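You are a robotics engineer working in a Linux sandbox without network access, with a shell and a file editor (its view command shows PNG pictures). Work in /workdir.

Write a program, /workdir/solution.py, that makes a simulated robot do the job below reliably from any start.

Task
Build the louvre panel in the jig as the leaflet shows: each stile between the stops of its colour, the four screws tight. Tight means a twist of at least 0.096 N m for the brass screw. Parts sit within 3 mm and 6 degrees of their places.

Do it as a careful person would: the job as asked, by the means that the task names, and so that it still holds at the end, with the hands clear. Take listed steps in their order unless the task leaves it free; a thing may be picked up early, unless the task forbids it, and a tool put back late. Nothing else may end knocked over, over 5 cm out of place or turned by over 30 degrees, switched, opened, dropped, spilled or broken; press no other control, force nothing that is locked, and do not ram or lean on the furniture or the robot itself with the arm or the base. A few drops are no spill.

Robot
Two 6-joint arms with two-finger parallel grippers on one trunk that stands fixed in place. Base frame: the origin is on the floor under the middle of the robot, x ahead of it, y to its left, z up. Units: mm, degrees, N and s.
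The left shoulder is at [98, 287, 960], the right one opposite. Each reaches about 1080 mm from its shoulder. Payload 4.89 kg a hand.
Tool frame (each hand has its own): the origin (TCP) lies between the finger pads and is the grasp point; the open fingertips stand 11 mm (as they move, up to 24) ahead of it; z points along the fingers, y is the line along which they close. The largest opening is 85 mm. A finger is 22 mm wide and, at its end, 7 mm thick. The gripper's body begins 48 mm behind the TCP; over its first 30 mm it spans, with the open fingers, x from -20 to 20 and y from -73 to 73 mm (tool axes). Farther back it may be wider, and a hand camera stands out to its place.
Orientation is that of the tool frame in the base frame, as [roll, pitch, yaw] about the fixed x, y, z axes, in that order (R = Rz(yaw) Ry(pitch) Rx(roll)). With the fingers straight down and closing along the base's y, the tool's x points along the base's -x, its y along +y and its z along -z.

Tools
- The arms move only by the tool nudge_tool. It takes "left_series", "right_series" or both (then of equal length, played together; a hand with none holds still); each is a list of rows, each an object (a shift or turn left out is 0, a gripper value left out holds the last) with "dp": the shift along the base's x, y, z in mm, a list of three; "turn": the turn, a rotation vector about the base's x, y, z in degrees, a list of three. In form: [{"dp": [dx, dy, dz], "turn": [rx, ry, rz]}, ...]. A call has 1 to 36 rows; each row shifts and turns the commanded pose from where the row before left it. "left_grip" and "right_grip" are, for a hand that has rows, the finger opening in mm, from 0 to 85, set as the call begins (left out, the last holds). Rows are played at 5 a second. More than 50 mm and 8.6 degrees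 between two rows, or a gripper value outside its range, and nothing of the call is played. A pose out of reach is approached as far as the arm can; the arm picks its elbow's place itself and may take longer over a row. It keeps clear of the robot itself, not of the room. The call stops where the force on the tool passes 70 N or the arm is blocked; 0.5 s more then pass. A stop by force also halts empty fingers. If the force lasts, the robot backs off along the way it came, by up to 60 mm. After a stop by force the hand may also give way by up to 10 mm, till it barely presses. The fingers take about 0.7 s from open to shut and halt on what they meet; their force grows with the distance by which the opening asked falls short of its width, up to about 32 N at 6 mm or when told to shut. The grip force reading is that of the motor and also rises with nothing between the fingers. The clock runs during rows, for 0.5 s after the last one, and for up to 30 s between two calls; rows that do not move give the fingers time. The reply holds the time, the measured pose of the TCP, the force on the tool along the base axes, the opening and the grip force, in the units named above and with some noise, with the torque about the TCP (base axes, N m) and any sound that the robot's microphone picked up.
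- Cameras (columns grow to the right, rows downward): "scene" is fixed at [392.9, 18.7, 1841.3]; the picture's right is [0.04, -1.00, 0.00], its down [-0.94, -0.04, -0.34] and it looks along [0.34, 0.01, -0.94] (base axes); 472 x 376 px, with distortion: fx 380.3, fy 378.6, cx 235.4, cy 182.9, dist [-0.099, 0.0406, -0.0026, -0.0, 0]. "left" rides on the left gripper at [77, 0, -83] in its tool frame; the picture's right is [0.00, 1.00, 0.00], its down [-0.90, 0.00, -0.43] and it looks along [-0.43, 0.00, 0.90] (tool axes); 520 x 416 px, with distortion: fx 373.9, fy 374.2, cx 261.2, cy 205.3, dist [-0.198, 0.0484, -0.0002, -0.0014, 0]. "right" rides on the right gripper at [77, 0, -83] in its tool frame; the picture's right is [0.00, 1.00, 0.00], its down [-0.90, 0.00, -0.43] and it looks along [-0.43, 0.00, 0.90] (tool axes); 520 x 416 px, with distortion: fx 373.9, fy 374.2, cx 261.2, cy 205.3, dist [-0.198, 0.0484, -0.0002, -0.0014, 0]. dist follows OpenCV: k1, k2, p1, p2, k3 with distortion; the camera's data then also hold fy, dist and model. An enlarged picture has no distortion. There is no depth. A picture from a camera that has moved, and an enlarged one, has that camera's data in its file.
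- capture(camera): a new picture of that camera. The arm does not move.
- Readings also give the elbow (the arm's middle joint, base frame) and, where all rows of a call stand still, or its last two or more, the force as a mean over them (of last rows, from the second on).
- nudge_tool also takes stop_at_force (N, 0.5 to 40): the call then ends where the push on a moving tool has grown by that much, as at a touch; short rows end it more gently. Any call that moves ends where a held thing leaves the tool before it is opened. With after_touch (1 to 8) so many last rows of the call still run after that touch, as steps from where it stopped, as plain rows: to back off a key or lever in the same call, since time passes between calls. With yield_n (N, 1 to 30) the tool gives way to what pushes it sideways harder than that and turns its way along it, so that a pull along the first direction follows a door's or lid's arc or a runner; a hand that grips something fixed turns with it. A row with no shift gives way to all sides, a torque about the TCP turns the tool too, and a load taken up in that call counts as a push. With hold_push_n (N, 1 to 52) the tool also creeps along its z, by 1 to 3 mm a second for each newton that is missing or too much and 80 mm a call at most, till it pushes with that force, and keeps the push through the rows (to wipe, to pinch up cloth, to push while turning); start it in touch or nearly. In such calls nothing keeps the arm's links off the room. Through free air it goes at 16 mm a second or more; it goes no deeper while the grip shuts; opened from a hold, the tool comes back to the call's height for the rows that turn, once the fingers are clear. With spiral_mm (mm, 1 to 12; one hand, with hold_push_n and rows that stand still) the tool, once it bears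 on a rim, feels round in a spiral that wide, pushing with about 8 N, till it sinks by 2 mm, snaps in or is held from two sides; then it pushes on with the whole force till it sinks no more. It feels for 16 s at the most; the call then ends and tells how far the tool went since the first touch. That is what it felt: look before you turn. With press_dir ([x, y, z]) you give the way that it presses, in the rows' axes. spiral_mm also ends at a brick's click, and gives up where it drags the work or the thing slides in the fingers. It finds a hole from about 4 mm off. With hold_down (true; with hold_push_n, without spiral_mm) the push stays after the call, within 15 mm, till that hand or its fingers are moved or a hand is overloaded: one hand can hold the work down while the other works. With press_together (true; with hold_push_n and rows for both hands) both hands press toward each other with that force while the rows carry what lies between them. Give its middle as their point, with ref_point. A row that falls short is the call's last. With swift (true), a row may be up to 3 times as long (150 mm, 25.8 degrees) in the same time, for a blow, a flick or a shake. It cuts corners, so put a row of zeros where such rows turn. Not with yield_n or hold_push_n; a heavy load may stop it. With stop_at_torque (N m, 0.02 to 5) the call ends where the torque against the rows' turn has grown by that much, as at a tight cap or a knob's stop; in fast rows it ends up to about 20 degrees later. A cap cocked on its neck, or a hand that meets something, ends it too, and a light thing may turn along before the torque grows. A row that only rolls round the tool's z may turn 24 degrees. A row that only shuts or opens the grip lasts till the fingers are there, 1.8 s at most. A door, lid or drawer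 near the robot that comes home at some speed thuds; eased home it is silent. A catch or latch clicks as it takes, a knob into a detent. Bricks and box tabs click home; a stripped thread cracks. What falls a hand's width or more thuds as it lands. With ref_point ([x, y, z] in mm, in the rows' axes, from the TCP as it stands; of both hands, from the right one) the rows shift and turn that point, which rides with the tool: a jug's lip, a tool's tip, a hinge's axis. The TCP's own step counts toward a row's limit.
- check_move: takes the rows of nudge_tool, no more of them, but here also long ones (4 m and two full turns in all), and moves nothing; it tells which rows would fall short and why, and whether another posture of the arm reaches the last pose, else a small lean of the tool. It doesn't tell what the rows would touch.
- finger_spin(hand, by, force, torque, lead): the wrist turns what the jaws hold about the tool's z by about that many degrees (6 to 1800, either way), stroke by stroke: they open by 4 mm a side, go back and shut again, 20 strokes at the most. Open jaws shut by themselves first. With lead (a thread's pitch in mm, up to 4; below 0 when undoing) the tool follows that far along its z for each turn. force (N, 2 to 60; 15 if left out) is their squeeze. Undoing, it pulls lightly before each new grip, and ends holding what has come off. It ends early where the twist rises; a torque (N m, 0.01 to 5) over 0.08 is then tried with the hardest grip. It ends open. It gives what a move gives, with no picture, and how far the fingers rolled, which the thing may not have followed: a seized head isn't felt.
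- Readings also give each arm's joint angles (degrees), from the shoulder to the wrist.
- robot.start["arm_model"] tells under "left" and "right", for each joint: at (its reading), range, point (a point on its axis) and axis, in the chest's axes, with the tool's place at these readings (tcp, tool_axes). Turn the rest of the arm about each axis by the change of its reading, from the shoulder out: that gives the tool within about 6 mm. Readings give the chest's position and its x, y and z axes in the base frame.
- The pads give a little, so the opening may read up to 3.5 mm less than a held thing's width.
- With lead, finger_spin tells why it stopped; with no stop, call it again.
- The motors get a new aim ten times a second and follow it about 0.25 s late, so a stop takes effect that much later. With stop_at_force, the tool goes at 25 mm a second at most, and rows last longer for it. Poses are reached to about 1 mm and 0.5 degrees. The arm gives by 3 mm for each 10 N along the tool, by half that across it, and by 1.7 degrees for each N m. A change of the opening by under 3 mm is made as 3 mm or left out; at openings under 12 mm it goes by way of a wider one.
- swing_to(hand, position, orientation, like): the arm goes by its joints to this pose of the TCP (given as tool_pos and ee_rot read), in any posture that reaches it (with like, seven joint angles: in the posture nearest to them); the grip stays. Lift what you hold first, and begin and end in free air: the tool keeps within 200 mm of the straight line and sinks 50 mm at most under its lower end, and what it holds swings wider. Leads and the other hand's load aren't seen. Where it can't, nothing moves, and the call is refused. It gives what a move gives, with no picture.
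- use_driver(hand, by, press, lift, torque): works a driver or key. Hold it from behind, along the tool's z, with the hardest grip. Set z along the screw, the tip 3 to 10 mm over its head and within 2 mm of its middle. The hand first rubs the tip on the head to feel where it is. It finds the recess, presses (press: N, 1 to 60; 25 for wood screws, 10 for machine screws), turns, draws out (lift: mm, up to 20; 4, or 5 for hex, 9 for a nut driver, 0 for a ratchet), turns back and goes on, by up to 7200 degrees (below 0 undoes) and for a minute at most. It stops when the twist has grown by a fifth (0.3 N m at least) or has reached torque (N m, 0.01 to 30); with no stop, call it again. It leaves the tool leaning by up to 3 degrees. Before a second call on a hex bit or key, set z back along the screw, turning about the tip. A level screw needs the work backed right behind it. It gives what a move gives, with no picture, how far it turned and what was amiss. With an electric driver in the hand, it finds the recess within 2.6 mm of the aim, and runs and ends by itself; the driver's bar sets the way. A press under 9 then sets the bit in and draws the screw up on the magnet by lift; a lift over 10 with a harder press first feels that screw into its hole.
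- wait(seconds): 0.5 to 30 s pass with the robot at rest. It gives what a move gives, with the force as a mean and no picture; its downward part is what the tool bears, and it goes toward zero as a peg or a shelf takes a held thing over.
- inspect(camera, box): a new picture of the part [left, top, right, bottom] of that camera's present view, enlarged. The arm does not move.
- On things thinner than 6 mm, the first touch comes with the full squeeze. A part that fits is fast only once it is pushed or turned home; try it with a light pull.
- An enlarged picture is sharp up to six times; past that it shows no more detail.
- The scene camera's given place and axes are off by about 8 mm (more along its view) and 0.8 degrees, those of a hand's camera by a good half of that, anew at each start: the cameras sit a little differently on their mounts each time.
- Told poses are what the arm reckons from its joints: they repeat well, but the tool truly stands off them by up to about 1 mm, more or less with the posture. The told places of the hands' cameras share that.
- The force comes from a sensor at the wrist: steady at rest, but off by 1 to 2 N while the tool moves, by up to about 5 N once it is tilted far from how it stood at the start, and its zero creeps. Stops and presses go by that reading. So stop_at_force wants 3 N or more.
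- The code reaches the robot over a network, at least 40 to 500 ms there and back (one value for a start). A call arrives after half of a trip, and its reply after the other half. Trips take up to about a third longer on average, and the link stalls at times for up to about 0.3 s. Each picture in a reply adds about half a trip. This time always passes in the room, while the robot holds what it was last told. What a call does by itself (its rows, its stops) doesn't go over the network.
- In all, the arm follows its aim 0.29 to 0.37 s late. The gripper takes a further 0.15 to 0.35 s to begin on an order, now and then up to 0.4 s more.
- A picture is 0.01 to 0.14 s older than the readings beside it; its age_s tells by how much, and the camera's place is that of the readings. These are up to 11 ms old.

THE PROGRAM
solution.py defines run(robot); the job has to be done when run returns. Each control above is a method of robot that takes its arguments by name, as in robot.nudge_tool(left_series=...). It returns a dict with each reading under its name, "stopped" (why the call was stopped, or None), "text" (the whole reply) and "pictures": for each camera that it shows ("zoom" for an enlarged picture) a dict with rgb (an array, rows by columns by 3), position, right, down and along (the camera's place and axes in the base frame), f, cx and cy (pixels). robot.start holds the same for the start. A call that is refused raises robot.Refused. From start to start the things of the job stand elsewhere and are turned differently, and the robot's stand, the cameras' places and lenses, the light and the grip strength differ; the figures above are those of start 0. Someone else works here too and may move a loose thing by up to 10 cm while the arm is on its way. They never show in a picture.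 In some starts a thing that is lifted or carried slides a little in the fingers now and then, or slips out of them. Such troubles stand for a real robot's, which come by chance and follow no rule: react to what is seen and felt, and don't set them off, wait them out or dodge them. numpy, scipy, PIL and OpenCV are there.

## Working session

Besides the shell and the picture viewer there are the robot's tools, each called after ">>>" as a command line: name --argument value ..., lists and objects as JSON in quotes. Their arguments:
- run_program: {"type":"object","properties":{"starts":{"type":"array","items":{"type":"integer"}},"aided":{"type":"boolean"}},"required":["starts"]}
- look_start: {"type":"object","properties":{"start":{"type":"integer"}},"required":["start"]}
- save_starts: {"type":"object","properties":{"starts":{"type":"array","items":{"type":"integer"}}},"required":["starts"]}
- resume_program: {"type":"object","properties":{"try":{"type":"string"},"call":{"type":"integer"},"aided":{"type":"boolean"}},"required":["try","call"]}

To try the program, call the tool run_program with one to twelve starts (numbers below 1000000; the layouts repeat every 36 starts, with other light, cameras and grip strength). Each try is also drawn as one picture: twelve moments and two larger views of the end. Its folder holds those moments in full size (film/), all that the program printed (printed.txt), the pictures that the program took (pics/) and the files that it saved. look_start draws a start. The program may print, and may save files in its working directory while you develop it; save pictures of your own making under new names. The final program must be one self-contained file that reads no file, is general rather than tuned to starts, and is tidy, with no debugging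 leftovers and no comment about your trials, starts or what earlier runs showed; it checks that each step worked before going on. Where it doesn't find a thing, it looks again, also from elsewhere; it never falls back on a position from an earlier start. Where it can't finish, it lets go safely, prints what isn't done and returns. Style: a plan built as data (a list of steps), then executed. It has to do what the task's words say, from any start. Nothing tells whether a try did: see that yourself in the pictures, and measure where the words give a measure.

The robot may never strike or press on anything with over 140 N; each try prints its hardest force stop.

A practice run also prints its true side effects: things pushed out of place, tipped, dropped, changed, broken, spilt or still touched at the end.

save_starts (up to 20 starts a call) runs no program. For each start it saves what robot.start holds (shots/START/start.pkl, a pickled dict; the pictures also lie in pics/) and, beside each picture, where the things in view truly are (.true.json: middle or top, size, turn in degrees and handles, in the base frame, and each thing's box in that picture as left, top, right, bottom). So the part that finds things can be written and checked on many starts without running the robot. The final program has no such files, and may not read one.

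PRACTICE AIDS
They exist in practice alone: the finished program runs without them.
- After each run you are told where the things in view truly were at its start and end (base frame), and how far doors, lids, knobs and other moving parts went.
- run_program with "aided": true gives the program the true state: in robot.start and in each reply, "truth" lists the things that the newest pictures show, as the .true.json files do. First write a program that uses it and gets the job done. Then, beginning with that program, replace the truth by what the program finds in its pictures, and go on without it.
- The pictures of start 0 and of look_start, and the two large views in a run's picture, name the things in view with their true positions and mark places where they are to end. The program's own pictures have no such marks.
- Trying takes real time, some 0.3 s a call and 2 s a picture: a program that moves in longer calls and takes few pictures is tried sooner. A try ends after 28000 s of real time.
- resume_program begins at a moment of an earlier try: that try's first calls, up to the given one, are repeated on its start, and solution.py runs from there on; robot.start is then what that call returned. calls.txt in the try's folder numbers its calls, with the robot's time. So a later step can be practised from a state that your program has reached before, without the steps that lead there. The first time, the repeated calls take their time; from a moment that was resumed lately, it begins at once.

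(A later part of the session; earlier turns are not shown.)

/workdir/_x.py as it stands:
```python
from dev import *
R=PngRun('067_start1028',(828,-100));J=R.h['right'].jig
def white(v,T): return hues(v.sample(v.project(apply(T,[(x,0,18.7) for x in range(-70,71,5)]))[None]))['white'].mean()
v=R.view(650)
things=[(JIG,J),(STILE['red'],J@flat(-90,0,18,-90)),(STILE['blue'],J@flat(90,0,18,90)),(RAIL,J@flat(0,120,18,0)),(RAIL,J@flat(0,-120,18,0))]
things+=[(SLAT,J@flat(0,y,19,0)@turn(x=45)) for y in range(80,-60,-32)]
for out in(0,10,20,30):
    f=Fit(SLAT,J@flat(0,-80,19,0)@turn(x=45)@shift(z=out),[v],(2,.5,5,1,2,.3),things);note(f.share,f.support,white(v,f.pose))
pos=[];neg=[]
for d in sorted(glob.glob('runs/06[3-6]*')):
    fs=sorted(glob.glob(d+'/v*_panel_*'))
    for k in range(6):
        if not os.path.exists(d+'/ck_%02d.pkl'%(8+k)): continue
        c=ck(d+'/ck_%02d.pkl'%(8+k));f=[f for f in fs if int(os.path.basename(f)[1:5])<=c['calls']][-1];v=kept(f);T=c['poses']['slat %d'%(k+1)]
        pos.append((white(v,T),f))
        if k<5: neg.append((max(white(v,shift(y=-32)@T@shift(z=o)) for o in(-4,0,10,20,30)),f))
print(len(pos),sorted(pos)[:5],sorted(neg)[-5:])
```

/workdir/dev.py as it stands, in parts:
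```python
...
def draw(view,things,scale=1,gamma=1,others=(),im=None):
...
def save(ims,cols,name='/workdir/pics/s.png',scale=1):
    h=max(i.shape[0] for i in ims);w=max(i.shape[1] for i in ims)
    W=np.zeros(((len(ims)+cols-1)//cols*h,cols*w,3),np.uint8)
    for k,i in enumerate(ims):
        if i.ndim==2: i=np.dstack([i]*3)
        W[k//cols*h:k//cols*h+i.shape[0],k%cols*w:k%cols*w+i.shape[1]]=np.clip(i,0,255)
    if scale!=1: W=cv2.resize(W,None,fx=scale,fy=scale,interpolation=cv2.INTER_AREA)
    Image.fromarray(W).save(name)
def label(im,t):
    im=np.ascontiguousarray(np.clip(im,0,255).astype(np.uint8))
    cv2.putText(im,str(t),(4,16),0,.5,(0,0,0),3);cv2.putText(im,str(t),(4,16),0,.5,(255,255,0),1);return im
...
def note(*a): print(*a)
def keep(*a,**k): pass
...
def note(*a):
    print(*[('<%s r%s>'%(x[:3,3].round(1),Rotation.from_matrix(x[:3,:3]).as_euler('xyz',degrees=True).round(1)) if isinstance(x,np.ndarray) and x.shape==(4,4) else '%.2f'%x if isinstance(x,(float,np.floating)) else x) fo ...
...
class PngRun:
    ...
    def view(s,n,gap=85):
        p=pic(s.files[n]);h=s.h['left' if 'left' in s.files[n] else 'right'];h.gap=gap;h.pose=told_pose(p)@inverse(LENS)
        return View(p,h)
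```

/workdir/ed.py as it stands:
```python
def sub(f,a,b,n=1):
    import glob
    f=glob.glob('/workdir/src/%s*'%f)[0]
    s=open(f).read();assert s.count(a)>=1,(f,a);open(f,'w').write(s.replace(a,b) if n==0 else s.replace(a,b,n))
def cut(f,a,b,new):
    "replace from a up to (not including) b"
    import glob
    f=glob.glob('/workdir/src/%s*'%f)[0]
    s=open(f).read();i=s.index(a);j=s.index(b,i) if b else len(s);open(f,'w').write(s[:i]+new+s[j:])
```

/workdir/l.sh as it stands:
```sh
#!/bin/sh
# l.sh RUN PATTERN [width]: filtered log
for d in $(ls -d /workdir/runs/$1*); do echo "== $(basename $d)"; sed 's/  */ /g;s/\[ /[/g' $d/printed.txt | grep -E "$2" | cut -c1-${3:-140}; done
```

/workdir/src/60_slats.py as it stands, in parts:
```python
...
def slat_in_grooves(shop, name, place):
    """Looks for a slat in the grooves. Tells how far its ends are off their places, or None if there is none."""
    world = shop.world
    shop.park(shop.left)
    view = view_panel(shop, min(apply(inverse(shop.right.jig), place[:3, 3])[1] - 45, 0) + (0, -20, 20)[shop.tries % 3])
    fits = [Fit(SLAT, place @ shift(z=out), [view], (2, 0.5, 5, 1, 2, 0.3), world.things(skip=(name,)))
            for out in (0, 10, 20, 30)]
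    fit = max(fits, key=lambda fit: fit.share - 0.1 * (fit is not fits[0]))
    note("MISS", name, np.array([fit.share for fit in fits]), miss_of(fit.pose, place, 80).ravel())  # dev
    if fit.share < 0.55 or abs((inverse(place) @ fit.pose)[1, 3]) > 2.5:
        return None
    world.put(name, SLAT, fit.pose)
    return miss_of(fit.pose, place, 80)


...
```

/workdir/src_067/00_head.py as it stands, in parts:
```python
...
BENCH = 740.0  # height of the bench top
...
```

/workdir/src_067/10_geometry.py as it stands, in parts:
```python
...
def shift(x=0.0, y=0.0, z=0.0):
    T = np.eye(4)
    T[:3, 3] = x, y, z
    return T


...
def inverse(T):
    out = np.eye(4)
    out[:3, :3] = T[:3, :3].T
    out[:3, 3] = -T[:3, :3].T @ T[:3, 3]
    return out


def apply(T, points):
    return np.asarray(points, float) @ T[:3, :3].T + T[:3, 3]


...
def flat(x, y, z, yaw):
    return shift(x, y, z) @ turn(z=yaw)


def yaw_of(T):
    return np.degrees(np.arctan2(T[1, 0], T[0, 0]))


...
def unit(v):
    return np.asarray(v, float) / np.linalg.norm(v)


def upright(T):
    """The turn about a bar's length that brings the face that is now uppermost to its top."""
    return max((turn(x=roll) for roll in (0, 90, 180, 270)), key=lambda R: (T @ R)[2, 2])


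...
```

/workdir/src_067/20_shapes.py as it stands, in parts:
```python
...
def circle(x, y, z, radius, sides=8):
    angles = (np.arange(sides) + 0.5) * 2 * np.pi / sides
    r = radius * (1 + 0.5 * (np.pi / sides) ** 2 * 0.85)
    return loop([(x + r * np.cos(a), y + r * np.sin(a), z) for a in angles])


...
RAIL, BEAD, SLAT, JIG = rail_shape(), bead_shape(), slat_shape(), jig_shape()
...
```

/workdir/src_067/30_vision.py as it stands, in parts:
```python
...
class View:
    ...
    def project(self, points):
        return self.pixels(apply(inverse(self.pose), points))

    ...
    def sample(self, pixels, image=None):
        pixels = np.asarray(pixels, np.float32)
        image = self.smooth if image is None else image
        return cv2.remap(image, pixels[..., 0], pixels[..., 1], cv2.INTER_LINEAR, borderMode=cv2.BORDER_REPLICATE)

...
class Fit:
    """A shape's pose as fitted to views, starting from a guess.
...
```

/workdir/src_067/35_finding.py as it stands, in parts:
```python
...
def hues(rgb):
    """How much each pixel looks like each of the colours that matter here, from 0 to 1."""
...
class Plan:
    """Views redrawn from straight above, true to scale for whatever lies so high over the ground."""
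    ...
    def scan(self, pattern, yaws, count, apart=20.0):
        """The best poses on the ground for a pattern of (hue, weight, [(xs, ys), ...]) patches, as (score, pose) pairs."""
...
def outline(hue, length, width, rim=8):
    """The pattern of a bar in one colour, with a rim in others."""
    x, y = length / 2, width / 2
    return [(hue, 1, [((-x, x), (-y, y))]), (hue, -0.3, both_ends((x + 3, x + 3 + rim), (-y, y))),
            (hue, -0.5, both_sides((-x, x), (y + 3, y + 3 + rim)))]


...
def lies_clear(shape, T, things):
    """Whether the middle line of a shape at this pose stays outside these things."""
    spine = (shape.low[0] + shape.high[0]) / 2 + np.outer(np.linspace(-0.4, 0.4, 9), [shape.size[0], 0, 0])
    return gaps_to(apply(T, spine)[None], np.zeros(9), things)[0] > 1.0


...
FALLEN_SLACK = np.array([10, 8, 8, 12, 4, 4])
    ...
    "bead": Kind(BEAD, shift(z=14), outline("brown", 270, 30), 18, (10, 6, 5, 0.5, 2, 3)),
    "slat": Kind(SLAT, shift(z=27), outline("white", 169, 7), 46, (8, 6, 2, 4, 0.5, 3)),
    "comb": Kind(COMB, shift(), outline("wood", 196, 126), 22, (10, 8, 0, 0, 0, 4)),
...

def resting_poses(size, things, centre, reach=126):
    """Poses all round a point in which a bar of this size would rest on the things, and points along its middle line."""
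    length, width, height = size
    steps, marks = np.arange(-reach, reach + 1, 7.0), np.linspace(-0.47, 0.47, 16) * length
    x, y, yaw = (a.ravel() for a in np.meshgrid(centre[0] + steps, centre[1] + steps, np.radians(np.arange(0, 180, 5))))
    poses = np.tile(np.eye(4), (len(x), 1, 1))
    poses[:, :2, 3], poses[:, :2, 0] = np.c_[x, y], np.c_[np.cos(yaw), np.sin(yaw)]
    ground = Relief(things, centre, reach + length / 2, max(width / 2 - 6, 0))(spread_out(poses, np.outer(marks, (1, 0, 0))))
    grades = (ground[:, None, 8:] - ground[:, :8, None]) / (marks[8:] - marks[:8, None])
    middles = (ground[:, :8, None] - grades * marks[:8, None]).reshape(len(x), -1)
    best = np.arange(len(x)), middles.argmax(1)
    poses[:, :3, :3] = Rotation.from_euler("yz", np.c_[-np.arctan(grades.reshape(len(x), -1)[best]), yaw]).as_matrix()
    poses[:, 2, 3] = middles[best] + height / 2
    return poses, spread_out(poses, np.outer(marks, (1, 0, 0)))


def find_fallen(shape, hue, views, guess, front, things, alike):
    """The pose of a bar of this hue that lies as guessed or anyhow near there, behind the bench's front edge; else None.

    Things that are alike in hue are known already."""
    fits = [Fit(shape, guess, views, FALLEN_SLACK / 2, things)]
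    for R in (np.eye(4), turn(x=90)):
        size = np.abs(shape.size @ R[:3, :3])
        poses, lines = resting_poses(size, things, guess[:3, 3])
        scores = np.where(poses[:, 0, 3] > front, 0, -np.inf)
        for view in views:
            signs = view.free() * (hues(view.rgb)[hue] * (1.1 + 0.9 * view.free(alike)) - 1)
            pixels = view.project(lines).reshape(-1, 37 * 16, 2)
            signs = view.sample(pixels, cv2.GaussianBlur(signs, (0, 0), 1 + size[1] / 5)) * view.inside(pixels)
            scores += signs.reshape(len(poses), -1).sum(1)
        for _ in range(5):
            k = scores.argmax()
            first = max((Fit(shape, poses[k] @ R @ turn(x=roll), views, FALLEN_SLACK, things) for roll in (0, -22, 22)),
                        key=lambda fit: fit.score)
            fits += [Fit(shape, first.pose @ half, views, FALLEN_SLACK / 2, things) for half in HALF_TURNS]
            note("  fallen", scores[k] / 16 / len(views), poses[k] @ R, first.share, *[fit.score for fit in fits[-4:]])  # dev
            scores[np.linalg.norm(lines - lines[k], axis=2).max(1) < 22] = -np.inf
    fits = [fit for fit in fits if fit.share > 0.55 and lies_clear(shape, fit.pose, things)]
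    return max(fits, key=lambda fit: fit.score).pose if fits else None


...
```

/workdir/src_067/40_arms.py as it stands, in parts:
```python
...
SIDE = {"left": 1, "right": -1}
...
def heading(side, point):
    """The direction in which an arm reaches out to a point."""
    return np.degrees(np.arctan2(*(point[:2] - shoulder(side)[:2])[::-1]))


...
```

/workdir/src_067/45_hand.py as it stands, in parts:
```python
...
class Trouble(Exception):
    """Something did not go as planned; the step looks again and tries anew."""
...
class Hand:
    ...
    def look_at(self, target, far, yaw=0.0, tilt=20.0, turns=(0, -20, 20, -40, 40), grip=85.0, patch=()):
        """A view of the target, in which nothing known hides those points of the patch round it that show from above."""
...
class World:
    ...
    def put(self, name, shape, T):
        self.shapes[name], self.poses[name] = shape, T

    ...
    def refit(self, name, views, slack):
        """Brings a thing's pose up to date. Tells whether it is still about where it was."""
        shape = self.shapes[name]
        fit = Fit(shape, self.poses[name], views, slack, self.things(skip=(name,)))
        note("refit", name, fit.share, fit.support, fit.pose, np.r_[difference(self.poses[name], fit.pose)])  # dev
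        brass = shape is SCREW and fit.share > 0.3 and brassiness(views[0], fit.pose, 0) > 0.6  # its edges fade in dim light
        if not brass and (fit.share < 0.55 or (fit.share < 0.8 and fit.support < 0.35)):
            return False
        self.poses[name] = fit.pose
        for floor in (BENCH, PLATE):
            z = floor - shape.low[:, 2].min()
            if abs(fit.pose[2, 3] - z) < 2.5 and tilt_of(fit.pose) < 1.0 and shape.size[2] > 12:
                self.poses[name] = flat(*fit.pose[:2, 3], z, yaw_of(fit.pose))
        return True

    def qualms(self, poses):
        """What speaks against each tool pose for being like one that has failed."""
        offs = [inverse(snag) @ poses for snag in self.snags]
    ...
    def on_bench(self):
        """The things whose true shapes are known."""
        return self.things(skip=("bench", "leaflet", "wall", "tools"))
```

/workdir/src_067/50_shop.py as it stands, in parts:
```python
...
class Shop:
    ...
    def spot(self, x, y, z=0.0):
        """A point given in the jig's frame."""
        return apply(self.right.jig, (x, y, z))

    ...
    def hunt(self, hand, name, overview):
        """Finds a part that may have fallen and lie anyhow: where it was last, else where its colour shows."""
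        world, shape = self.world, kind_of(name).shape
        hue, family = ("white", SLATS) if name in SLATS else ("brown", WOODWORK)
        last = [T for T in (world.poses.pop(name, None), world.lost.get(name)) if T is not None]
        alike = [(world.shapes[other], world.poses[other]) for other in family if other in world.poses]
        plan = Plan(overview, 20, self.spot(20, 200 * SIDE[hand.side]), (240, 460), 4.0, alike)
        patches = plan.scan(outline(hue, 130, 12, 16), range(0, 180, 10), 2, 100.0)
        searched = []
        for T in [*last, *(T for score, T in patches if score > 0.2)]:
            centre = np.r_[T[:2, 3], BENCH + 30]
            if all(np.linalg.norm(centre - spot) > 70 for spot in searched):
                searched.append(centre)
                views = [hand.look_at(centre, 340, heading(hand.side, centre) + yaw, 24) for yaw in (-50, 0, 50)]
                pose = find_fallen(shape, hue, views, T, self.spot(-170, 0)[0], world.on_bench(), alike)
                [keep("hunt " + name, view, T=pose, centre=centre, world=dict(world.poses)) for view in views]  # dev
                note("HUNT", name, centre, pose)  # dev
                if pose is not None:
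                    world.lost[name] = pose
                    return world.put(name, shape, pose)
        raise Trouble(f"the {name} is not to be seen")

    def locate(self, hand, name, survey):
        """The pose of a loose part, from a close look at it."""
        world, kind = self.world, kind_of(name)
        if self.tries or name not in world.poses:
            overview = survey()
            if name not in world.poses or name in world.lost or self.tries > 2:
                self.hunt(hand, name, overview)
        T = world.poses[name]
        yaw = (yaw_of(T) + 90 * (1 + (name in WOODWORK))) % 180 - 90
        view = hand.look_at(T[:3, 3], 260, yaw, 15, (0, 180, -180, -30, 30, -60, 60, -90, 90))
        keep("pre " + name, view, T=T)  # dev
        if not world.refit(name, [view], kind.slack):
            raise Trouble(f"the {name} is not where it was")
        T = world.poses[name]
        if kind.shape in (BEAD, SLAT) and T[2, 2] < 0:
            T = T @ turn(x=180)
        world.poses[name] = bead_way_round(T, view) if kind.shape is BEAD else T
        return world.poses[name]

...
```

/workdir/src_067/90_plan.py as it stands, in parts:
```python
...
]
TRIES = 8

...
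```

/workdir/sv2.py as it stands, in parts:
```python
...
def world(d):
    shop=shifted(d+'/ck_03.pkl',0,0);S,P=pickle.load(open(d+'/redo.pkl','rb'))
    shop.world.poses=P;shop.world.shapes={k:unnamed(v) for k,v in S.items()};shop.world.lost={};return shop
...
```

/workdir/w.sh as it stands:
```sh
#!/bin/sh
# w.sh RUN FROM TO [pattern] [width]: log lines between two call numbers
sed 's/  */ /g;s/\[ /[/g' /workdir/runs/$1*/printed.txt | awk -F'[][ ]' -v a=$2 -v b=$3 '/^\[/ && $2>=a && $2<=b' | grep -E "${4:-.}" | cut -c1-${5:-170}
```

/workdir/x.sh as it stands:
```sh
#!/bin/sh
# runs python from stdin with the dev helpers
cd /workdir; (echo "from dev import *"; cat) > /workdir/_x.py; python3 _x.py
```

```bash
cd /workdir && python3 - <<'E'
from ed import *
sub('35','''    """The pose of a bar of this hue that lies as guessed or anyhow near there, behind the bench's front edge; else None.
''','''    """The fit of a bar of this hue that lies as guessed or anyhow near there, behind the bench's front edge; else None.
''')
sub('35','''    fits = [fit for fit in fits if fit.share > 0.55 and lies_clear(shape, fit.pose, things)]
    return max(fits, key=lambda fit: fit.score).pose if fits else None
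''','''    best = max(fits, key=lambda fit: (lies_clear(shape, fit.pose, things + alike), fit.score))
    fits += [Fit(shape, best.pose @ shift(x), views, FALLEN_SLACK / 2, things) for x in range(-24, 25, 8)]
    fits = [fit for fit in fits if fit.share > 0.55 and lies_clear(shape, fit.pose, things + alike)]
    return max(fits, key=lambda fit: fit.score, default=None)
''')
cut('50','        alike = [(world.shapes[other]','    def locate','''        alike = [(world.shapes[other], world.poses[other]) for other in [*family, "leaflet"] if other in world.poses]
        plan = Plan(overview, 20, self.spot(20, 200 * SIDE[hand.side]), (240, 460), 4.0, alike)
        patches = plan.scan(outline(hue, 130, 12, 16), range(0, 180, 10), 3, 100.0)
        searched, fits = [], []
        for T in [*last, *(T for score, T in patches if score > 0.2)]:
            centre = np.r_[T[:2, 3], BENCH + 30]
            if all(np.linalg.norm(centre - spot) > 70 for spot in searched) and all(fit.share < 0.75 for fit in fits):
                searched.append(centre)
                with contextlib.suppress(NoWay):
                    views = [hand.look_at(centre, 340, heading(hand.side, centre) + yaw, 24) for yaw in (-50, 0, 50)]
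                    fit = find_fallen(shape, hue, views, T, self.spot(-170, 0)[0], world.on_bench(), alike)
                    fits += [fit] if fit else []
                    [keep("hunt " + name, view, T=fit and fit.pose, centre=centre, world=dict(world.poses)) for view in views]  # dev
                    note("HUNT", name, centre, *((fit.pose, fit.share, fit.support) if fit else ()))  # dev
        if not fits:
            raise Trouble(f"the {name} is not to be seen")
        world.lost[name] = max(fits, key=lambda fit: fit.share).pose
        world.put(name, shape, world.lost[name])

''')
sub('60','''    if fit.share < 0.55 or abs((inverse(place) @ fit.pose)[1, 3]) > 2.5:
''','''    edge = view.sample(view.project(apply(fit.pose, [(x, 0, 18.7) for x in range(-70, 71, 5)]))[None])
    if fit.share < 0.55 or hues(edge)["white"].mean() < 0.5 or abs((inverse(place) @ fit.pose)[1, 3]) > 2.5:
''')
sub('45','''                self.poses[name] = flat(*fit.pose[:2, 3], z, yaw_of(fit.pose))
''','''                self.poses[name] = flat(*fit.pose[:2, 3], z, yaw_of(fit.pose))
        if shape is SLAT and in_comb(fit.pose):  # gripped at a slant, a slat would jam in its slot
            top = fit.pose @ upright(fit.pose) @ shift(z=18.7)
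            self.poses[name] = flat(*top[:2, 3], BENCH + 27, yaw_of(top))
''')
sub('35','''def resting_poses(''','''def in_comb(T):
    """Whether a slat at this pose stands on edge at the height of the comb's floor."""
    return abs(T[2, 3] - BENCH - 27) < 2.5 and abs(T[2, 0]) < 0.03 and abs(T[2, 1]) < 0.2


def resting_poses(''')
sub('35','46, (8, 6, 2, 4, 0.5, 3)','46, (8, 6, 2, 2, 0.5, 3)')
sub('90','TRIES = 8','TRIES = 12')
E
for r in 1030 1033 1031 1029; do ls runs/067_start$r/pics/*.png | xargs -n1 basename | tr '\n' ' ' | sed 's/.png//g; s/_left/l/g; s/_right/r/g'| cut -c150-700; echo; done; ./l.sh 06[3-6] 'TROUBLE.*(not where|does not show where)' 110 | grep -v '^==' | sed 's/.*TROUBLE//' | sed 's/[0-9]//g' | sort | uniq -c
```

```text
 111r 128r 132r 143r 154r 170r 188r 191r 195r 206r 223r 226r 231r 241r 252r 255r 259r 269r 281r 285l 289l 303r 317l 319r 332r 337l 343r 347l 350l 353l 357l 363r 367l 370l 373l 377l 381l 392r 405l 407r 421r 425l 429l 441r 455l 457r 470r 474l 479l 490r 505l 507r 519r 524l 528l 539r 554l 556r 571r 575l 580l 592r 606l 608r 614l 616r 628r 631r 635r 644r 656r 659r 663r 673r 687r 691l 694l 698l 708l 714l 717l 720l 724l 734l 741l 744l 748l 752l 762l 768l 776l 779l 782l 786l 798l 805l 810l 817l 820l 824l 834l 838r 841r 845r 864l 868r 871r 874r 893l 897r 

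r 144r 150r 162r 178r 181r 185r 196r 209r 212r 217r 227r 238r 242l 246l 257r 273l 275r 288r 292l 296l 308r 323l 325r 339r 343l 347l 360r 374l 376r 391r 395l 399l 414r 418l 421l 424l 427l 431l 434l 437l 440l 443l 446l 453r 457l 460l 463l 466l 469l 472l 476l 482r 486l 489l 492l 495l 498l 502l 505l 509l 520r 536l 538r 553r 557l 561l 572r 586l 588r 600r 605l 609l 620r 633l 635r 649r 652r 656r 665r 678r 681r 685r 696r 710r 714l 717l 721l 730l 738l 742l 745l 749l 759l 765l 768l 771l 775l 787l 793l 796l 799l 802l 805l 808l 812l 829l 833l 849l 853l 865l

025l 102r 106r 110r 115r 124r 143r 146r 151r 164r 167r 171r 174r 177r 181r 184r 189r 201r 219r 222r 228r 238r 249r 252r 256r 266r 275r 285r 290l 294l 305r 321l 323r 330l 332r 348r 353l 357l 368r 382l 384r 391l 393r 407r 412l 416l 428r 445l 447r 460r 464l 468l 480r 493l 495r 508r 512l 516l 527r 546l 548r 562r 566l 573r 577l 580l 583l 586l 590l 603r 616l 618r 631r 634r 638r 647r 660r 663r 667r 678r 692r 697l 700l 703l 706l 709l 713l 723l 729l 733l 736l 740l 750l 756l 759l 762l 765l 768l 773l 790l 794l 809l 813l 824l 831l 834l 837l 840l 844l 860l 8

 150r 154r 158r 169r 180r 191r 194r 199r 209r 220r 224l 229l 241r 254l 256r 269r 273l 278l 284r 288l 291l 295l 298l 302l 315r 328l 330r 344r 348l 353l 364r 377l 379r 393r 397l 401l 413r 427l 429r 442r 447l 451l 462r 478l 480r 494r 498l 502l 513r 529l 531r 538l 540r 554r 557r 561r 571r 583r 586r 590r 600r 612r 618r 621r 624r 627r 632r 641r 653r 657l 660l 665l 676l 682l 685l 688l 692l 702l 708l 713l 719l 722l 725l 729l 739l 746l 749l 752l 755l 758l 761l 766l 779l 782l 785l 788l 791l 794l 797l 801l 818l 822l 838l 842l 855l 862l 865l 869l 879l 883r 

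      1  clear the jig the bead  does not show where it was None None
      2  fit the left rail the rail  does not show where it was None None
      1  fit the right rail the rail  does not show where it was None None
      1  lay the blue stile the blue stile does not show where it was None None
      6  lay the red stile the red stile does not show where it was None None
      7  slide in slat  the slat  does not show where it was None None
      7  slide in slat  the slat  is not where it was None None
      6  tighten screw  the driver does not show where it was None None
      1  tighten screw  the electric driver is not where it was None None
```

```bash
cd /workdir && ./x.sh <<'E'
ims=[]
for run,jig,ns in(('067_start1030',(778,-100),(285,337,357,377)),('067_start1033',(828,50),(395,427,431,446,476,505))):
    R=PngRun(run,jig)
    for n in ns:
        v=R.view(n);c=v.told[:3,3]+v.told[:3,:3]@unit([0,-.08,1])*260;note(n,c,v.tool)
        im=draw(v,[]);cv2.circle(im,tuple(v.project(c[None])[0].astype(int)),4,(255,0,255),1);ims.append(label(im,n))
save(ims,4,scale=.85)
E
./w.sh 066_start1016 228 296 'refit|HUNT|TROUBLE|found|grasp' 170;  ./w.sh 066_start1016 345 370 'refit|HUNT|TROUBLE|found|grasp' 170; ./w.sh 066_start1016 465 530 'refit|HUNT|TROUBLE|found|grasp' 170
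```

```text
right 0.8968553459119497 [ 778.7 -100.7  752. ]
left 0.9236363636363636 [ 777.88 -101.04  752.  ]
285 [733.81 197.25 766.37] <[748.1 199.1 927.3] r[-179.8  -10.8 -174.7]>
337 [724.33 292.77 767.23] <[725.8 279.3 928.2] r[-180.   -10.4   95.6]>
357 [725.15 292.26 766.95] <[726.4 277.9 927.9] r[180.  -10.8  95.2]>
377 [726.78 292.51 765.9 ] <[739.6 294.1 926.9] r[-179.9  -10.2 -174.5]>
right 0.9304556354916067 [828.5   49.14 752.  ]
left 0.9214092140921409 [828.54  49.51 752.  ]
395 [782.04 370.88 768.75] <[795.2 368.3 929.7] r[-179.9  -10.4  168. ]>
427 [818.31 190.   845.71] <[ 813.9  200.3 1006.9] r[179.9  -1.7 111.5]>
431 [803.11 171.91 845.67] <[ 792.3  176.3 1006.8] r[-179.7   -1.5  161.4]>
446 [1090.13  158.38  748.06] <[1007.3  165.4  886.6] r[-179.9   25.3  175.4]>
476 [776.23 267.33 788.73] <[784.2 256.9 949.8] r[179.9 -10.3 128.3]>
505 [805.71 231.78 790.76] <[813.8 221.1 951.8] r[179.9 -10.4 128.7]>
[229 415] HUNT slat 1 [750.45 191.27 770. ] <[748.9 232.1 775.9] r[179.7 7.1 -176. ]>
[232 423] refit slat 1 0.84 0.52 <[752.1 232.7 776. ] r[179.8 7.1 -176. ]> [3.28 0.67 0.03 -0.05 -0.01 0. ]
[232 423] grasp slat 1 0.68 7.00 17.00 <[60.2 -0. 25.1] r[180. 30. -0.]>
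[236 429] refit slat 1 0.79 0.16 <[752. 232. 775.7] r[0.8 7.1 -176. ]> [-0.2 -0.74 -0.22 -1. -0.09 -0.09]
[237 429] TROUBLE slide in slat 1 the slat 1 does not show where it was None None
[243 440] refit blue stile 0.91 0.83 <[868.2 -51.3 770.2] r[0. -0. 89.9]> [-0.14 0.2 0.22 0.01 0.01 -0.03]
[243 440] refit red stile 0.80 0.65 <[687.7 -50.1 770.5] r[-0. -0. -89.9]> [0.22 0.19 0.52 -0. 0.01 0.02]
[253 454] found driver <[909.8 459.2 965.6] r[-0.2 0. 168.7]>
[253 454] found slat 1 <[722. 229.2 765.6] r[0.1 -0. 2.3]>
[253 454] found slat 2 <[747.8 266.3 765.9] r[0.2 -0. 5.5]>
[253 454] found slat 3 <[744.5 297.1 766.1] r[-3.4 -0.1 5.5]>
[253 454] found slat 4 <[741.6 330.4 766.1] r[0.5 -0.1 5.5]>
[253 454] found slat 5 <[753.7 202.4 765.8] r[0.2 -0. 5.5]>
[253 454] found slat 6 <[756.8 170.4 765.8] r[0.3 -0. 5.5]>
[253 454] found comb <[748.9 250.2 740. ] r[-0. 0. 95.6]>
[253 454] found screw block <[885.1 254. 740. ] r[-0. 0. 90.9]>
[262 471] HUNT slat 1 [722. 229.17 770. ] <[720.3 224.2 773.6] r[-19.2 -7.3 4. ]>
[265 479] refit slat 1 0.69 0.26 <[721. 224.3 773.9] r[-19.4 -7.2 4. ]> [0.7 0.11 0.32 -0.21 0.01 -0.01]
[266 479] TROUBLE slide in slat 1 the slat 1 is not where it was None None
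[272 489] refit blue stile 0.94 0.92 <[868.2 -51.4 770.1] r[0. -0. 90.]> [-0.04 -0.07 0.09 0.01 0.01 0.02]
[272 489] refit red stile 0.82 0.71 <[687.6 -50.3 770.6] r[-0. 0. -90.]> [-0.1 -0.2 0.55 0. 0. -0.04]
[282 503] found driver <[909.8 458.9 966.1] r[-0.3 0.1 168.5]>
[282 503] found slat 1 <[720.2 224.4 772.9] r[-18.6 -7.3 4. ]>
[282 503] found slat 2 <[747.4 265.9 766.1] r[-0.1 -0. 5.5]>
[282 503] found slat 3 <[744.5 297.8 765.9] r[-0.1 0. 5.5]>
[282 503] found slat 4 <[741.3 329.9 765.9] r[0.2 0. 5.5]>
[282 503] found slat 5 <[753.6 201.9 766.1] r[-0.4 -0. 5.6]>
[282 503] found slat 6 <[756.6 170.9 765.6] r[3.2 0. 5.5]>
[282 503] found comb <[748.8 250.2 740. ] r[-0. -0. 95.6]>
[282 503] found screw block <[885. 254. 740.] r[-0. 0. 90.8]>
[291 521] HUNT slat 1 [720.17 224.4 770. ] <[720.4 224.4 772.5] r[161.8 -7.1 3.9]>
[294 528] refit slat 1 0.70 0.41 <[720.3 225.2 772.4] r[164.5 -7.1 3.9]> [-0.16 0.82 -0.04 2.67 0.19 0.3 ]
[294 528] grasp slat 1 1.37 7.00 17.00 <[-58.6 0. 25.2] r[180. 24. 180.]>
[349 629] refit slat 2 0.27 0.25 <[747.3 264.1 766.1] r[0.3 0. 4.5]> [-0.03 -1.81 -0.02 0.48 0.06 -1.07]
[350 629] TROUBLE slide in slat 2 the slat 2 is not where it was None None
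[356 639] refit blue stile 0.91 0.72 <[868.2 -51.6 770.3] r[0. -0. 90.]> [0.05 -0.29 0.34 0. 0. -0. ]
[356 639] refit red stile 0.83 0.68 <[687.5 -50.5 770.6] r[-0. 0. -90.]> [0.02 0.09 0.62 0.01 0.01 0. ]
[366 653] found driver <[910.3 459.2 965.6] r[0.2 0.1 -11.5]>
[366 653] found slat 2 <[785.2 240.7 769.2] r[3.3 0.1 171.7]>
[366 653] found slat 3 <[783.3 273.3 767.4] r[5.9 0. 172. ]>
[366 653] found slat 4 <[755.1 111.3 767.3] r[6.7 -0. 171.8]>
[366 653] found slat 5 <[777.1 209.4 770.8] r[3.9 0.1 172. ]>
[366 653] found slat 6 <[776.6 141.5 767.9] r[2.7 0. 171.4]>
[366 653] found comb <[759.5 194.9 740. ] r[-0. -0. 83.1]>
[366 653] found screw block <[886.9 253.8 740. ] r[-0. 0. 91.5]>
[369 662] refit slat 2 0.99 0.65 <[785.3 242.3 769.1] r[0.1 0.1 171.9]> [0.12 1.54 -0.13 3.18 -0.46 0.23]
[369 662] grasp slat 2 0.00 7.00 17.00 <[60.2 -0. 25.1] r[180. 30. -0.]>
[466 850] refit slat 4 0.85 0.28 <[763.1 117.3 766.9] r[5.7 0. 171.3]> [8.06 5.98 -0.35 0.98 -0.2 -0.48]
[466 850] grasp slat 4 3.23 7.00 12.00 <[60.2 -0. 25.1] r[180. 30. -0.]>
[470 856] refit slat 4 0.58 0.30 <[763.8 115.2 767.6] r[4.5 0. 171.1]> [0.66 -2.11 0.65 1.21 -0.18 -0.23]
[471 856] TROUBLE slide in slat 4 the slat 4 does not show where it was None None
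[477 867] refit blue stile 0.93 0.87 <[868.3 -51.4 770.1] r[-0. -0. 90.]> [-0.11 -0.03 0.06 0.03 -0. 0. ]
[477 867] refit red stile 0.86 0.72 <[687.4 -51. 770.3] r[-0. 0. -90.1]> [-0.21 -0.11 0.33 0.02 0. 0.02]
[487 880] found driver <[910. 459.1 965.3] r[-0.2 -0. 168.5]>
[487 880] found slat 4 <[754.5 112.6 768.1] r[3.2 0.1 171. ]>
[487 880] found slat 5 <[776.8 211.8 770.9] r[6.6 0.1 171.3]>
[487 880] found comb <[759. 196.6 740. ] r[-0. -0. 82.5]>
[487 880] found screw block <[886.6 253.8 740. ] r[-0. 0. 91.5]>
[490 889] refit slat 4 0.86 0.13 <[756.8 118.7 768. ] r[3.9 0.1 171.4]> [2.31 6.07 -0.12 -0.61 0.1 0.41]
[490 889] grasp slat 4 2.43 7.00 17.00 <[76.2 -0. 25.1] r[180. 30. -0.]>
[494 895] refit slat 4 0.64 0.09 <[756.4 117.4 768.1] r[3.4 0.1 171.1]> [-0.41 -1.22 0.13 0.51 -0.1 -0.31]
[495 895] TROUBLE slide in slat 4 the slat 4 does not show where it was None None
[501 906] refit blue stile 0.93 0.85 <[868.3 -51.2 770.2] r[0. -0. 90.]> [0.03 0.18 0.21 0.01 0. 0.03]
[501 906] refit red stile 0.82 0.67 <[687.4 -50.8 770.8] r[0. 0. -90.]> [0.03 0.2 0.79 0.02 -0. 0.01]
[511 921] found driver <[909.9 458.9 965.4] r[-0.3 0. 169. ]>
[511 921] found slat 5 <[777.2 212.8 772.1] r[5.2 0.2 171.5]>
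[511 921] found comb <[759.4 196.6 740. ] r[-0. -0. 82.5]>
[511 921] found screw block <[886.8 253.6 740. ] r[-0. 0. 91.5]>
[520 938] HUNT slat 4 [756.83 118.66 770. ] <[756.7 117.9 779.8] r[175.8 -0.5 -8.7]>
[523 945] refit slat 4 1.00 1.00 <[756.7 119.3 778.8] r[-180. -0.5 -8.7]> [0.03 1.38 -1. 4.22 -0.64 0.05]
[523 945] grasp slat 4 2.50 7.00 17.00 <[-60.2 0. 32.1] r[180. 30. 180.]>
[527 952] refit slat 4 0.76 0.46 <[756.9 119.5 779. ] r[-0. -0.6 -8.8]> [0.16 0.16 0.17 -0.06 -0.04 -0.15]
```

View /workdir/pics/s.png

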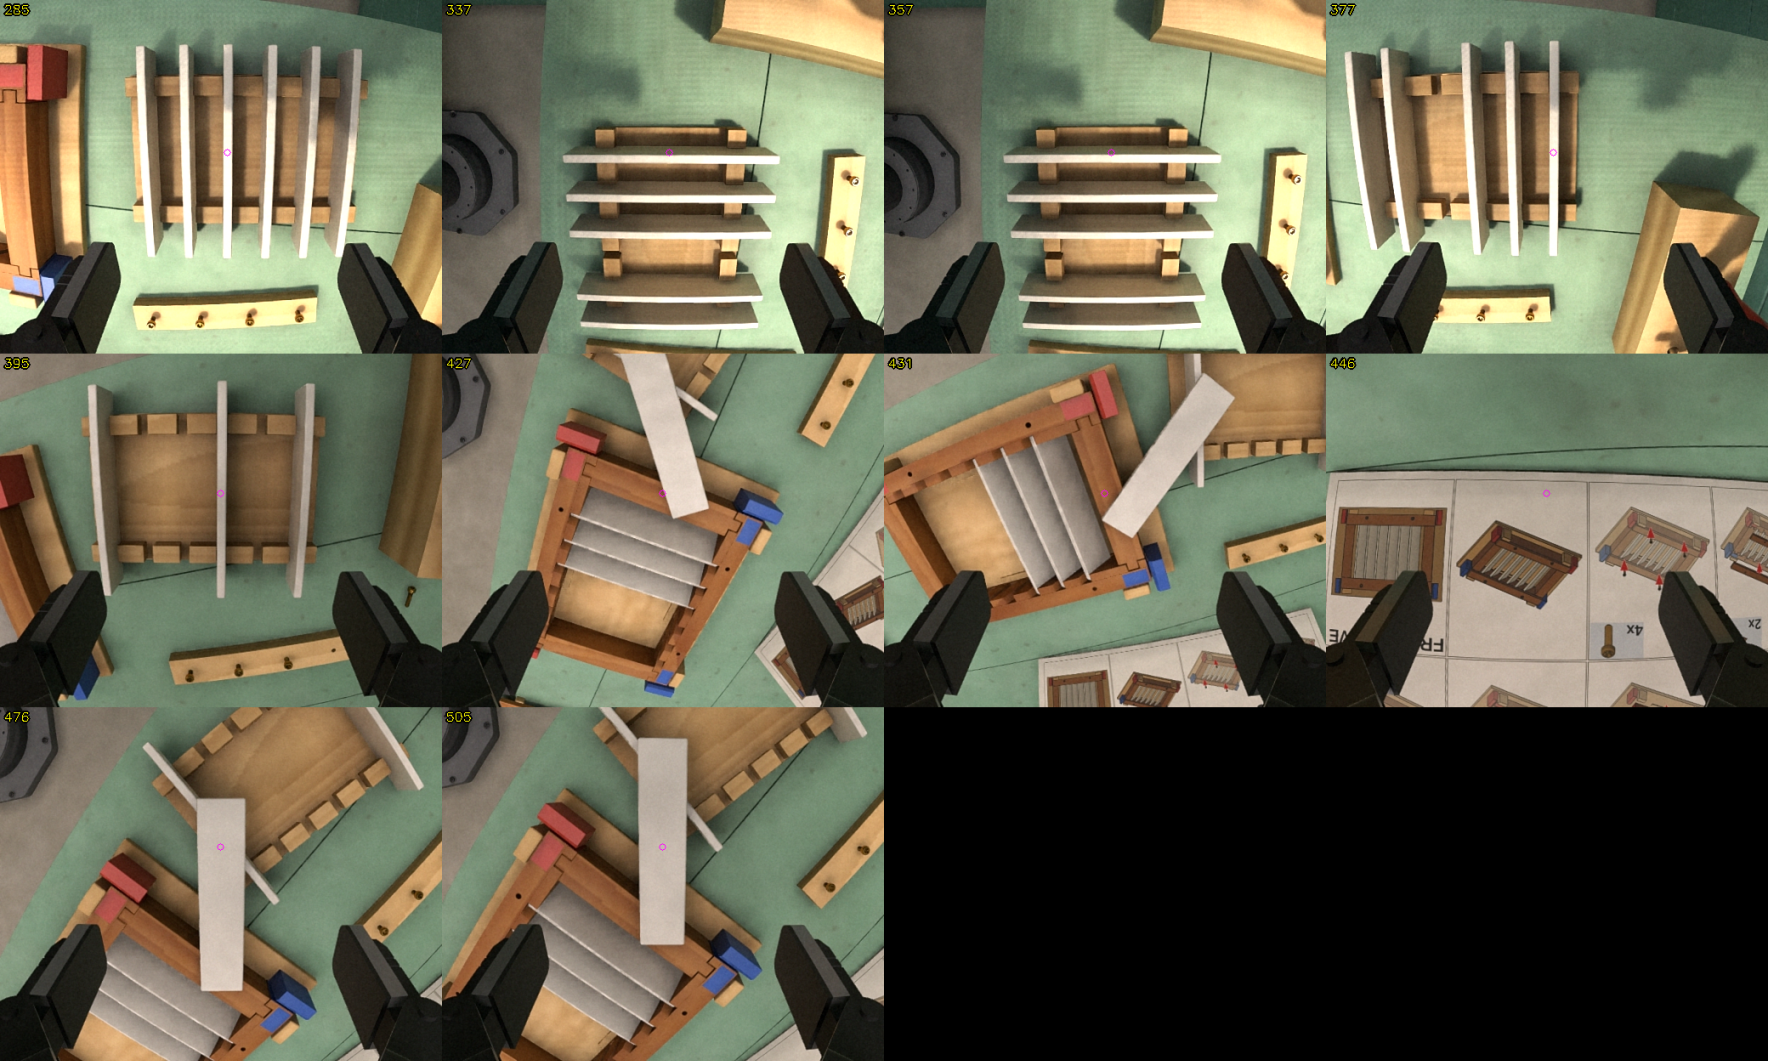

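```bash
cd /workdir && ls && wc -l src/* && diff -r src src_067 | head -300
```

```text
_x.py
_y.py
_z.py
ba.py
base.py
c1.pkl
c1.py
c2.py
c3.py
c4.py
c5.py
cal.pkl
cal.py
cal1.py
dev.py
devlib.py
ed.py
f1.py
f2.py
f3.py
f4.py
final_067.py
fresh.py
l.sh
lying.pkl
m0.pkl
m1.py
m2.py
mk.sh
mont.py
p.sh
pics
q1.py
q2.py
q3.py
q4.py
q5.py
q6.py
q7.py
q8.py
r.sh
rr.py
runs
sheet.py
shots
show.py
sim_b.py
sim_d.py
sim_f.py
sim_g.py
sim_t.py
sim_w.py
slid.py
solution.py
src
src_048
src_053
src_061
src_063
src_064
src_065
src_066
src_067
src_ctx5
src_old
start0
sv.py
sv2.py
t1.py
t2.py
t3.py
t4.py
t5.py
t6.py
t7.py
t8.py
t9.py
th.py
th0.pkl
tips.py
tst_screws.py
v1.py
v2.py
v3.py
w.sh
x.sh
y.sh
z.sh
    16 src/00_head.py
    90 src/10_geometry.py
   230 src/20_shapes.py
   226 src/30_vision.py
   259 src/35_finding.py
   109 src/40_arms.py
   279 src/45_hand.py
   184 src/50_shop.py
   403 src/55_woodwork.py
   184 src/60_slats.py
   378 src/70_screws.py
   209 src/80_driver.py
    72 src/90_plan.py
  2639 total
diff -r src/35_finding.py src_067/35_finding.py
194c194
<     "slat": Kind(SLAT, shift(z=27), outline("white", 169, 7), 46, (8, 6, 2, 2, 0.5, 3)),
---
>     "slat": Kind(SLAT, shift(z=27), outline("white", 169, 7), 46, (8, 6, 2, 4, 0.5, 3)),
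206,210d205
< def in_comb(T):
<     """Whether a slat at this pose stands on edge at the height of the comb's floor."""
<     return abs(T[2, 3] - BENCH - 27) < 2.5 and abs(T[2, 0]) < 0.03 and abs(T[2, 1]) < 0.2
< 
< 
228c223
<     """The fit of a bar of this hue that lies as guessed or anyhow near there, behind the bench's front edge; else None.
---
>     """The pose of a bar of this hue that lies as guessed or anyhow near there, behind the bench's front edge; else None.
248,251c243,244
<     best = max(fits, key=lambda fit: (lies_clear(shape, fit.pose, things + alike), fit.score))
<     fits += [Fit(shape, best.pose @ shift(x), views, FALLEN_SLACK / 2, things) for x in range(-24, 25, 8)]
<     fits = [fit for fit in fits if fit.share > 0.55 and lies_clear(shape, fit.pose, things + alike)]
<     return max(fits, key=lambda fit: fit.score, default=None)
---
>     fits = [fit for fit in fits if fit.share > 0.55 and lies_clear(shape, fit.pose, things)]
>     return max(fits, key=lambda fit: fit.score).pose if fits else None
diff -r src/45_hand.py src_067/45_hand.py
264,266d263
<         if shape is SLAT and in_comb(fit.pose):  # gripped at a slant, a slat would jam in its slot
<             top = fit.pose @ upright(fit.pose) @ shift(z=18.7)
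<             self.poses[name] = flat(*top[:2, 3], BENCH + 27, yaw_of(top))
diff -r src/50_shop.py src_067/50_shop.py
129c129
<         alike = [(world.shapes[other], world.poses[other]) for other in [*family, "leaflet"] if other in world.poses]
---
>         alike = [(world.shapes[other], world.poses[other]) for other in family if other in world.poses]
131,132c131,132
<         patches = plan.scan(outline(hue, 130, 12, 16), range(0, 180, 10), 3, 100.0)
<         searched, fits = [], []
---
>         patches = plan.scan(outline(hue, 130, 12, 16), range(0, 180, 10), 2, 100.0)
>         searched = []
135c135
<             if all(np.linalg.norm(centre - spot) > 70 for spot in searched) and all(fit.share < 0.75 for fit in fits):
---
>             if all(np.linalg.norm(centre - spot) > 70 for spot in searched):
137,146c137,144
<                 with contextlib.suppress(NoWay):
<                     views = [hand.look_at(centre, 340, heading(hand.side, centre) + yaw, 24) for yaw in (-50, 0, 50)]
<                     fit = find_fallen(shape, hue, views, T, self.spot(-170, 0)[0], world.on_bench(), alike)
<                     fits += [fit] if fit else []
<                     [keep("hunt " + name, view, T=fit and fit.pose, centre=centre, world=dict(world.poses)) for view in views]  # dev
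<                     note("HUNT", name, centre, *((fit.pose, fit.share, fit.support) if fit else ()))  # dev
<         if not fits:
<             raise Trouble(f"the {name} is not to be seen")
<         world.lost[name] = max(fits, key=lambda fit: fit.share).pose
<         world.put(name, shape, world.lost[name])
---
>                 views = [hand.look_at(centre, 340, heading(hand.side, centre) + yaw, 24) for yaw in (-50, 0, 50)]
>                 pose = find_fallen(shape, hue, views, T, self.spot(-170, 0)[0], world.on_bench(), alike)
>                 [keep("hunt " + name, view, T=pose, centre=centre, world=dict(world.poses)) for view in views]  # dev
>                 note("HUNT", name, centre, pose)  # dev
>                 if pose is not None:
>                     world.lost[name] = pose
>                     return world.put(name, shape, pose)
>         raise Trouble(f"the {name} is not to be seen")
diff -r src/60_slats.py src_067/60_slats.py
5a6,8
> SLAT_SLACK = (6, 0.3, 5, 0.5, 5, 0.5)
> 
> 
32,46d34
< def find_face(view, tool, held):
<     """Of the poses to which a slat can slide between the pads, the one where its face shows as an even patch with a rim."""
<     slides = np.array([shift(x, 0, z + 18) for x in range(-16, 17, 2) for z in range(-16, 17, 2)])
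<     swings = np.array([turn(y=swing) @ shift(z=-18) for swing in np.arange(-18, 18.1, 1.2)])
<     poses = (tool @ slides[:, None] @ swings @ held).reshape(-1, 4, 4)
<     y = 3.4 * np.sign(apply(inverse(tool @ held), view.pose[:3, 3])[1])
<     ends = [[(s * x, y, z) for x in (86.5, 82, 60)] for s in (-1, 1) for z in range(-15, 16, 5)]
<     sides = [[(x, y, s * z) for z in (21, 16.5, 0)] for s in (-1, 1) for x in range(-75, 76, 15)]
<     pixels = view.project(spread_out(poses, np.reshape(ends + sides, (-1, 3))))
<     outer, inner, deep = np.moveaxis(view.sample(pixels).reshape(len(poses), -1, 3, 3), 2, 0)
<     seen = view.sample(pixels, view.free()).reshape(len(poses), -1, 3).min(2)
<     merits = np.linalg.norm(inner - outer, axis=2) ** 0.5 - np.linalg.norm(inner - deep, axis=2) ** 0.5
<     return poses[np.argmax(np.sum(merits * seen, 1) / (seen.sum(1) + 1))]
< 
< 
52c40
<     fit = Fit(SLAT, find_face(view, hand.pose, hand.load[1]), [view], (2.5, 0.3, 2.5, 0.5, 2, 0.5))
---
>     fit = fit_slid(hand, hand.pose, [view], SLAT_SLACK)
157,158c145
<     edge = view.sample(view.project(apply(fit.pose, [(x, 0, 18.7) for x in range(-70, 71, 5)]))[None])
<     if fit.share < 0.55 or hues(edge)["white"].mean() < 0.5 or abs((inverse(place) @ fit.pose)[1, 3]) > 2.5:
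---
>     if fit.share < 0.55 or abs((inverse(place) @ fit.pose)[1, 3]) > 2.5:
diff -r src/90_plan.py src_067/90_plan.py
27c27
< TRIES = 12
---
> TRIES = 8
```

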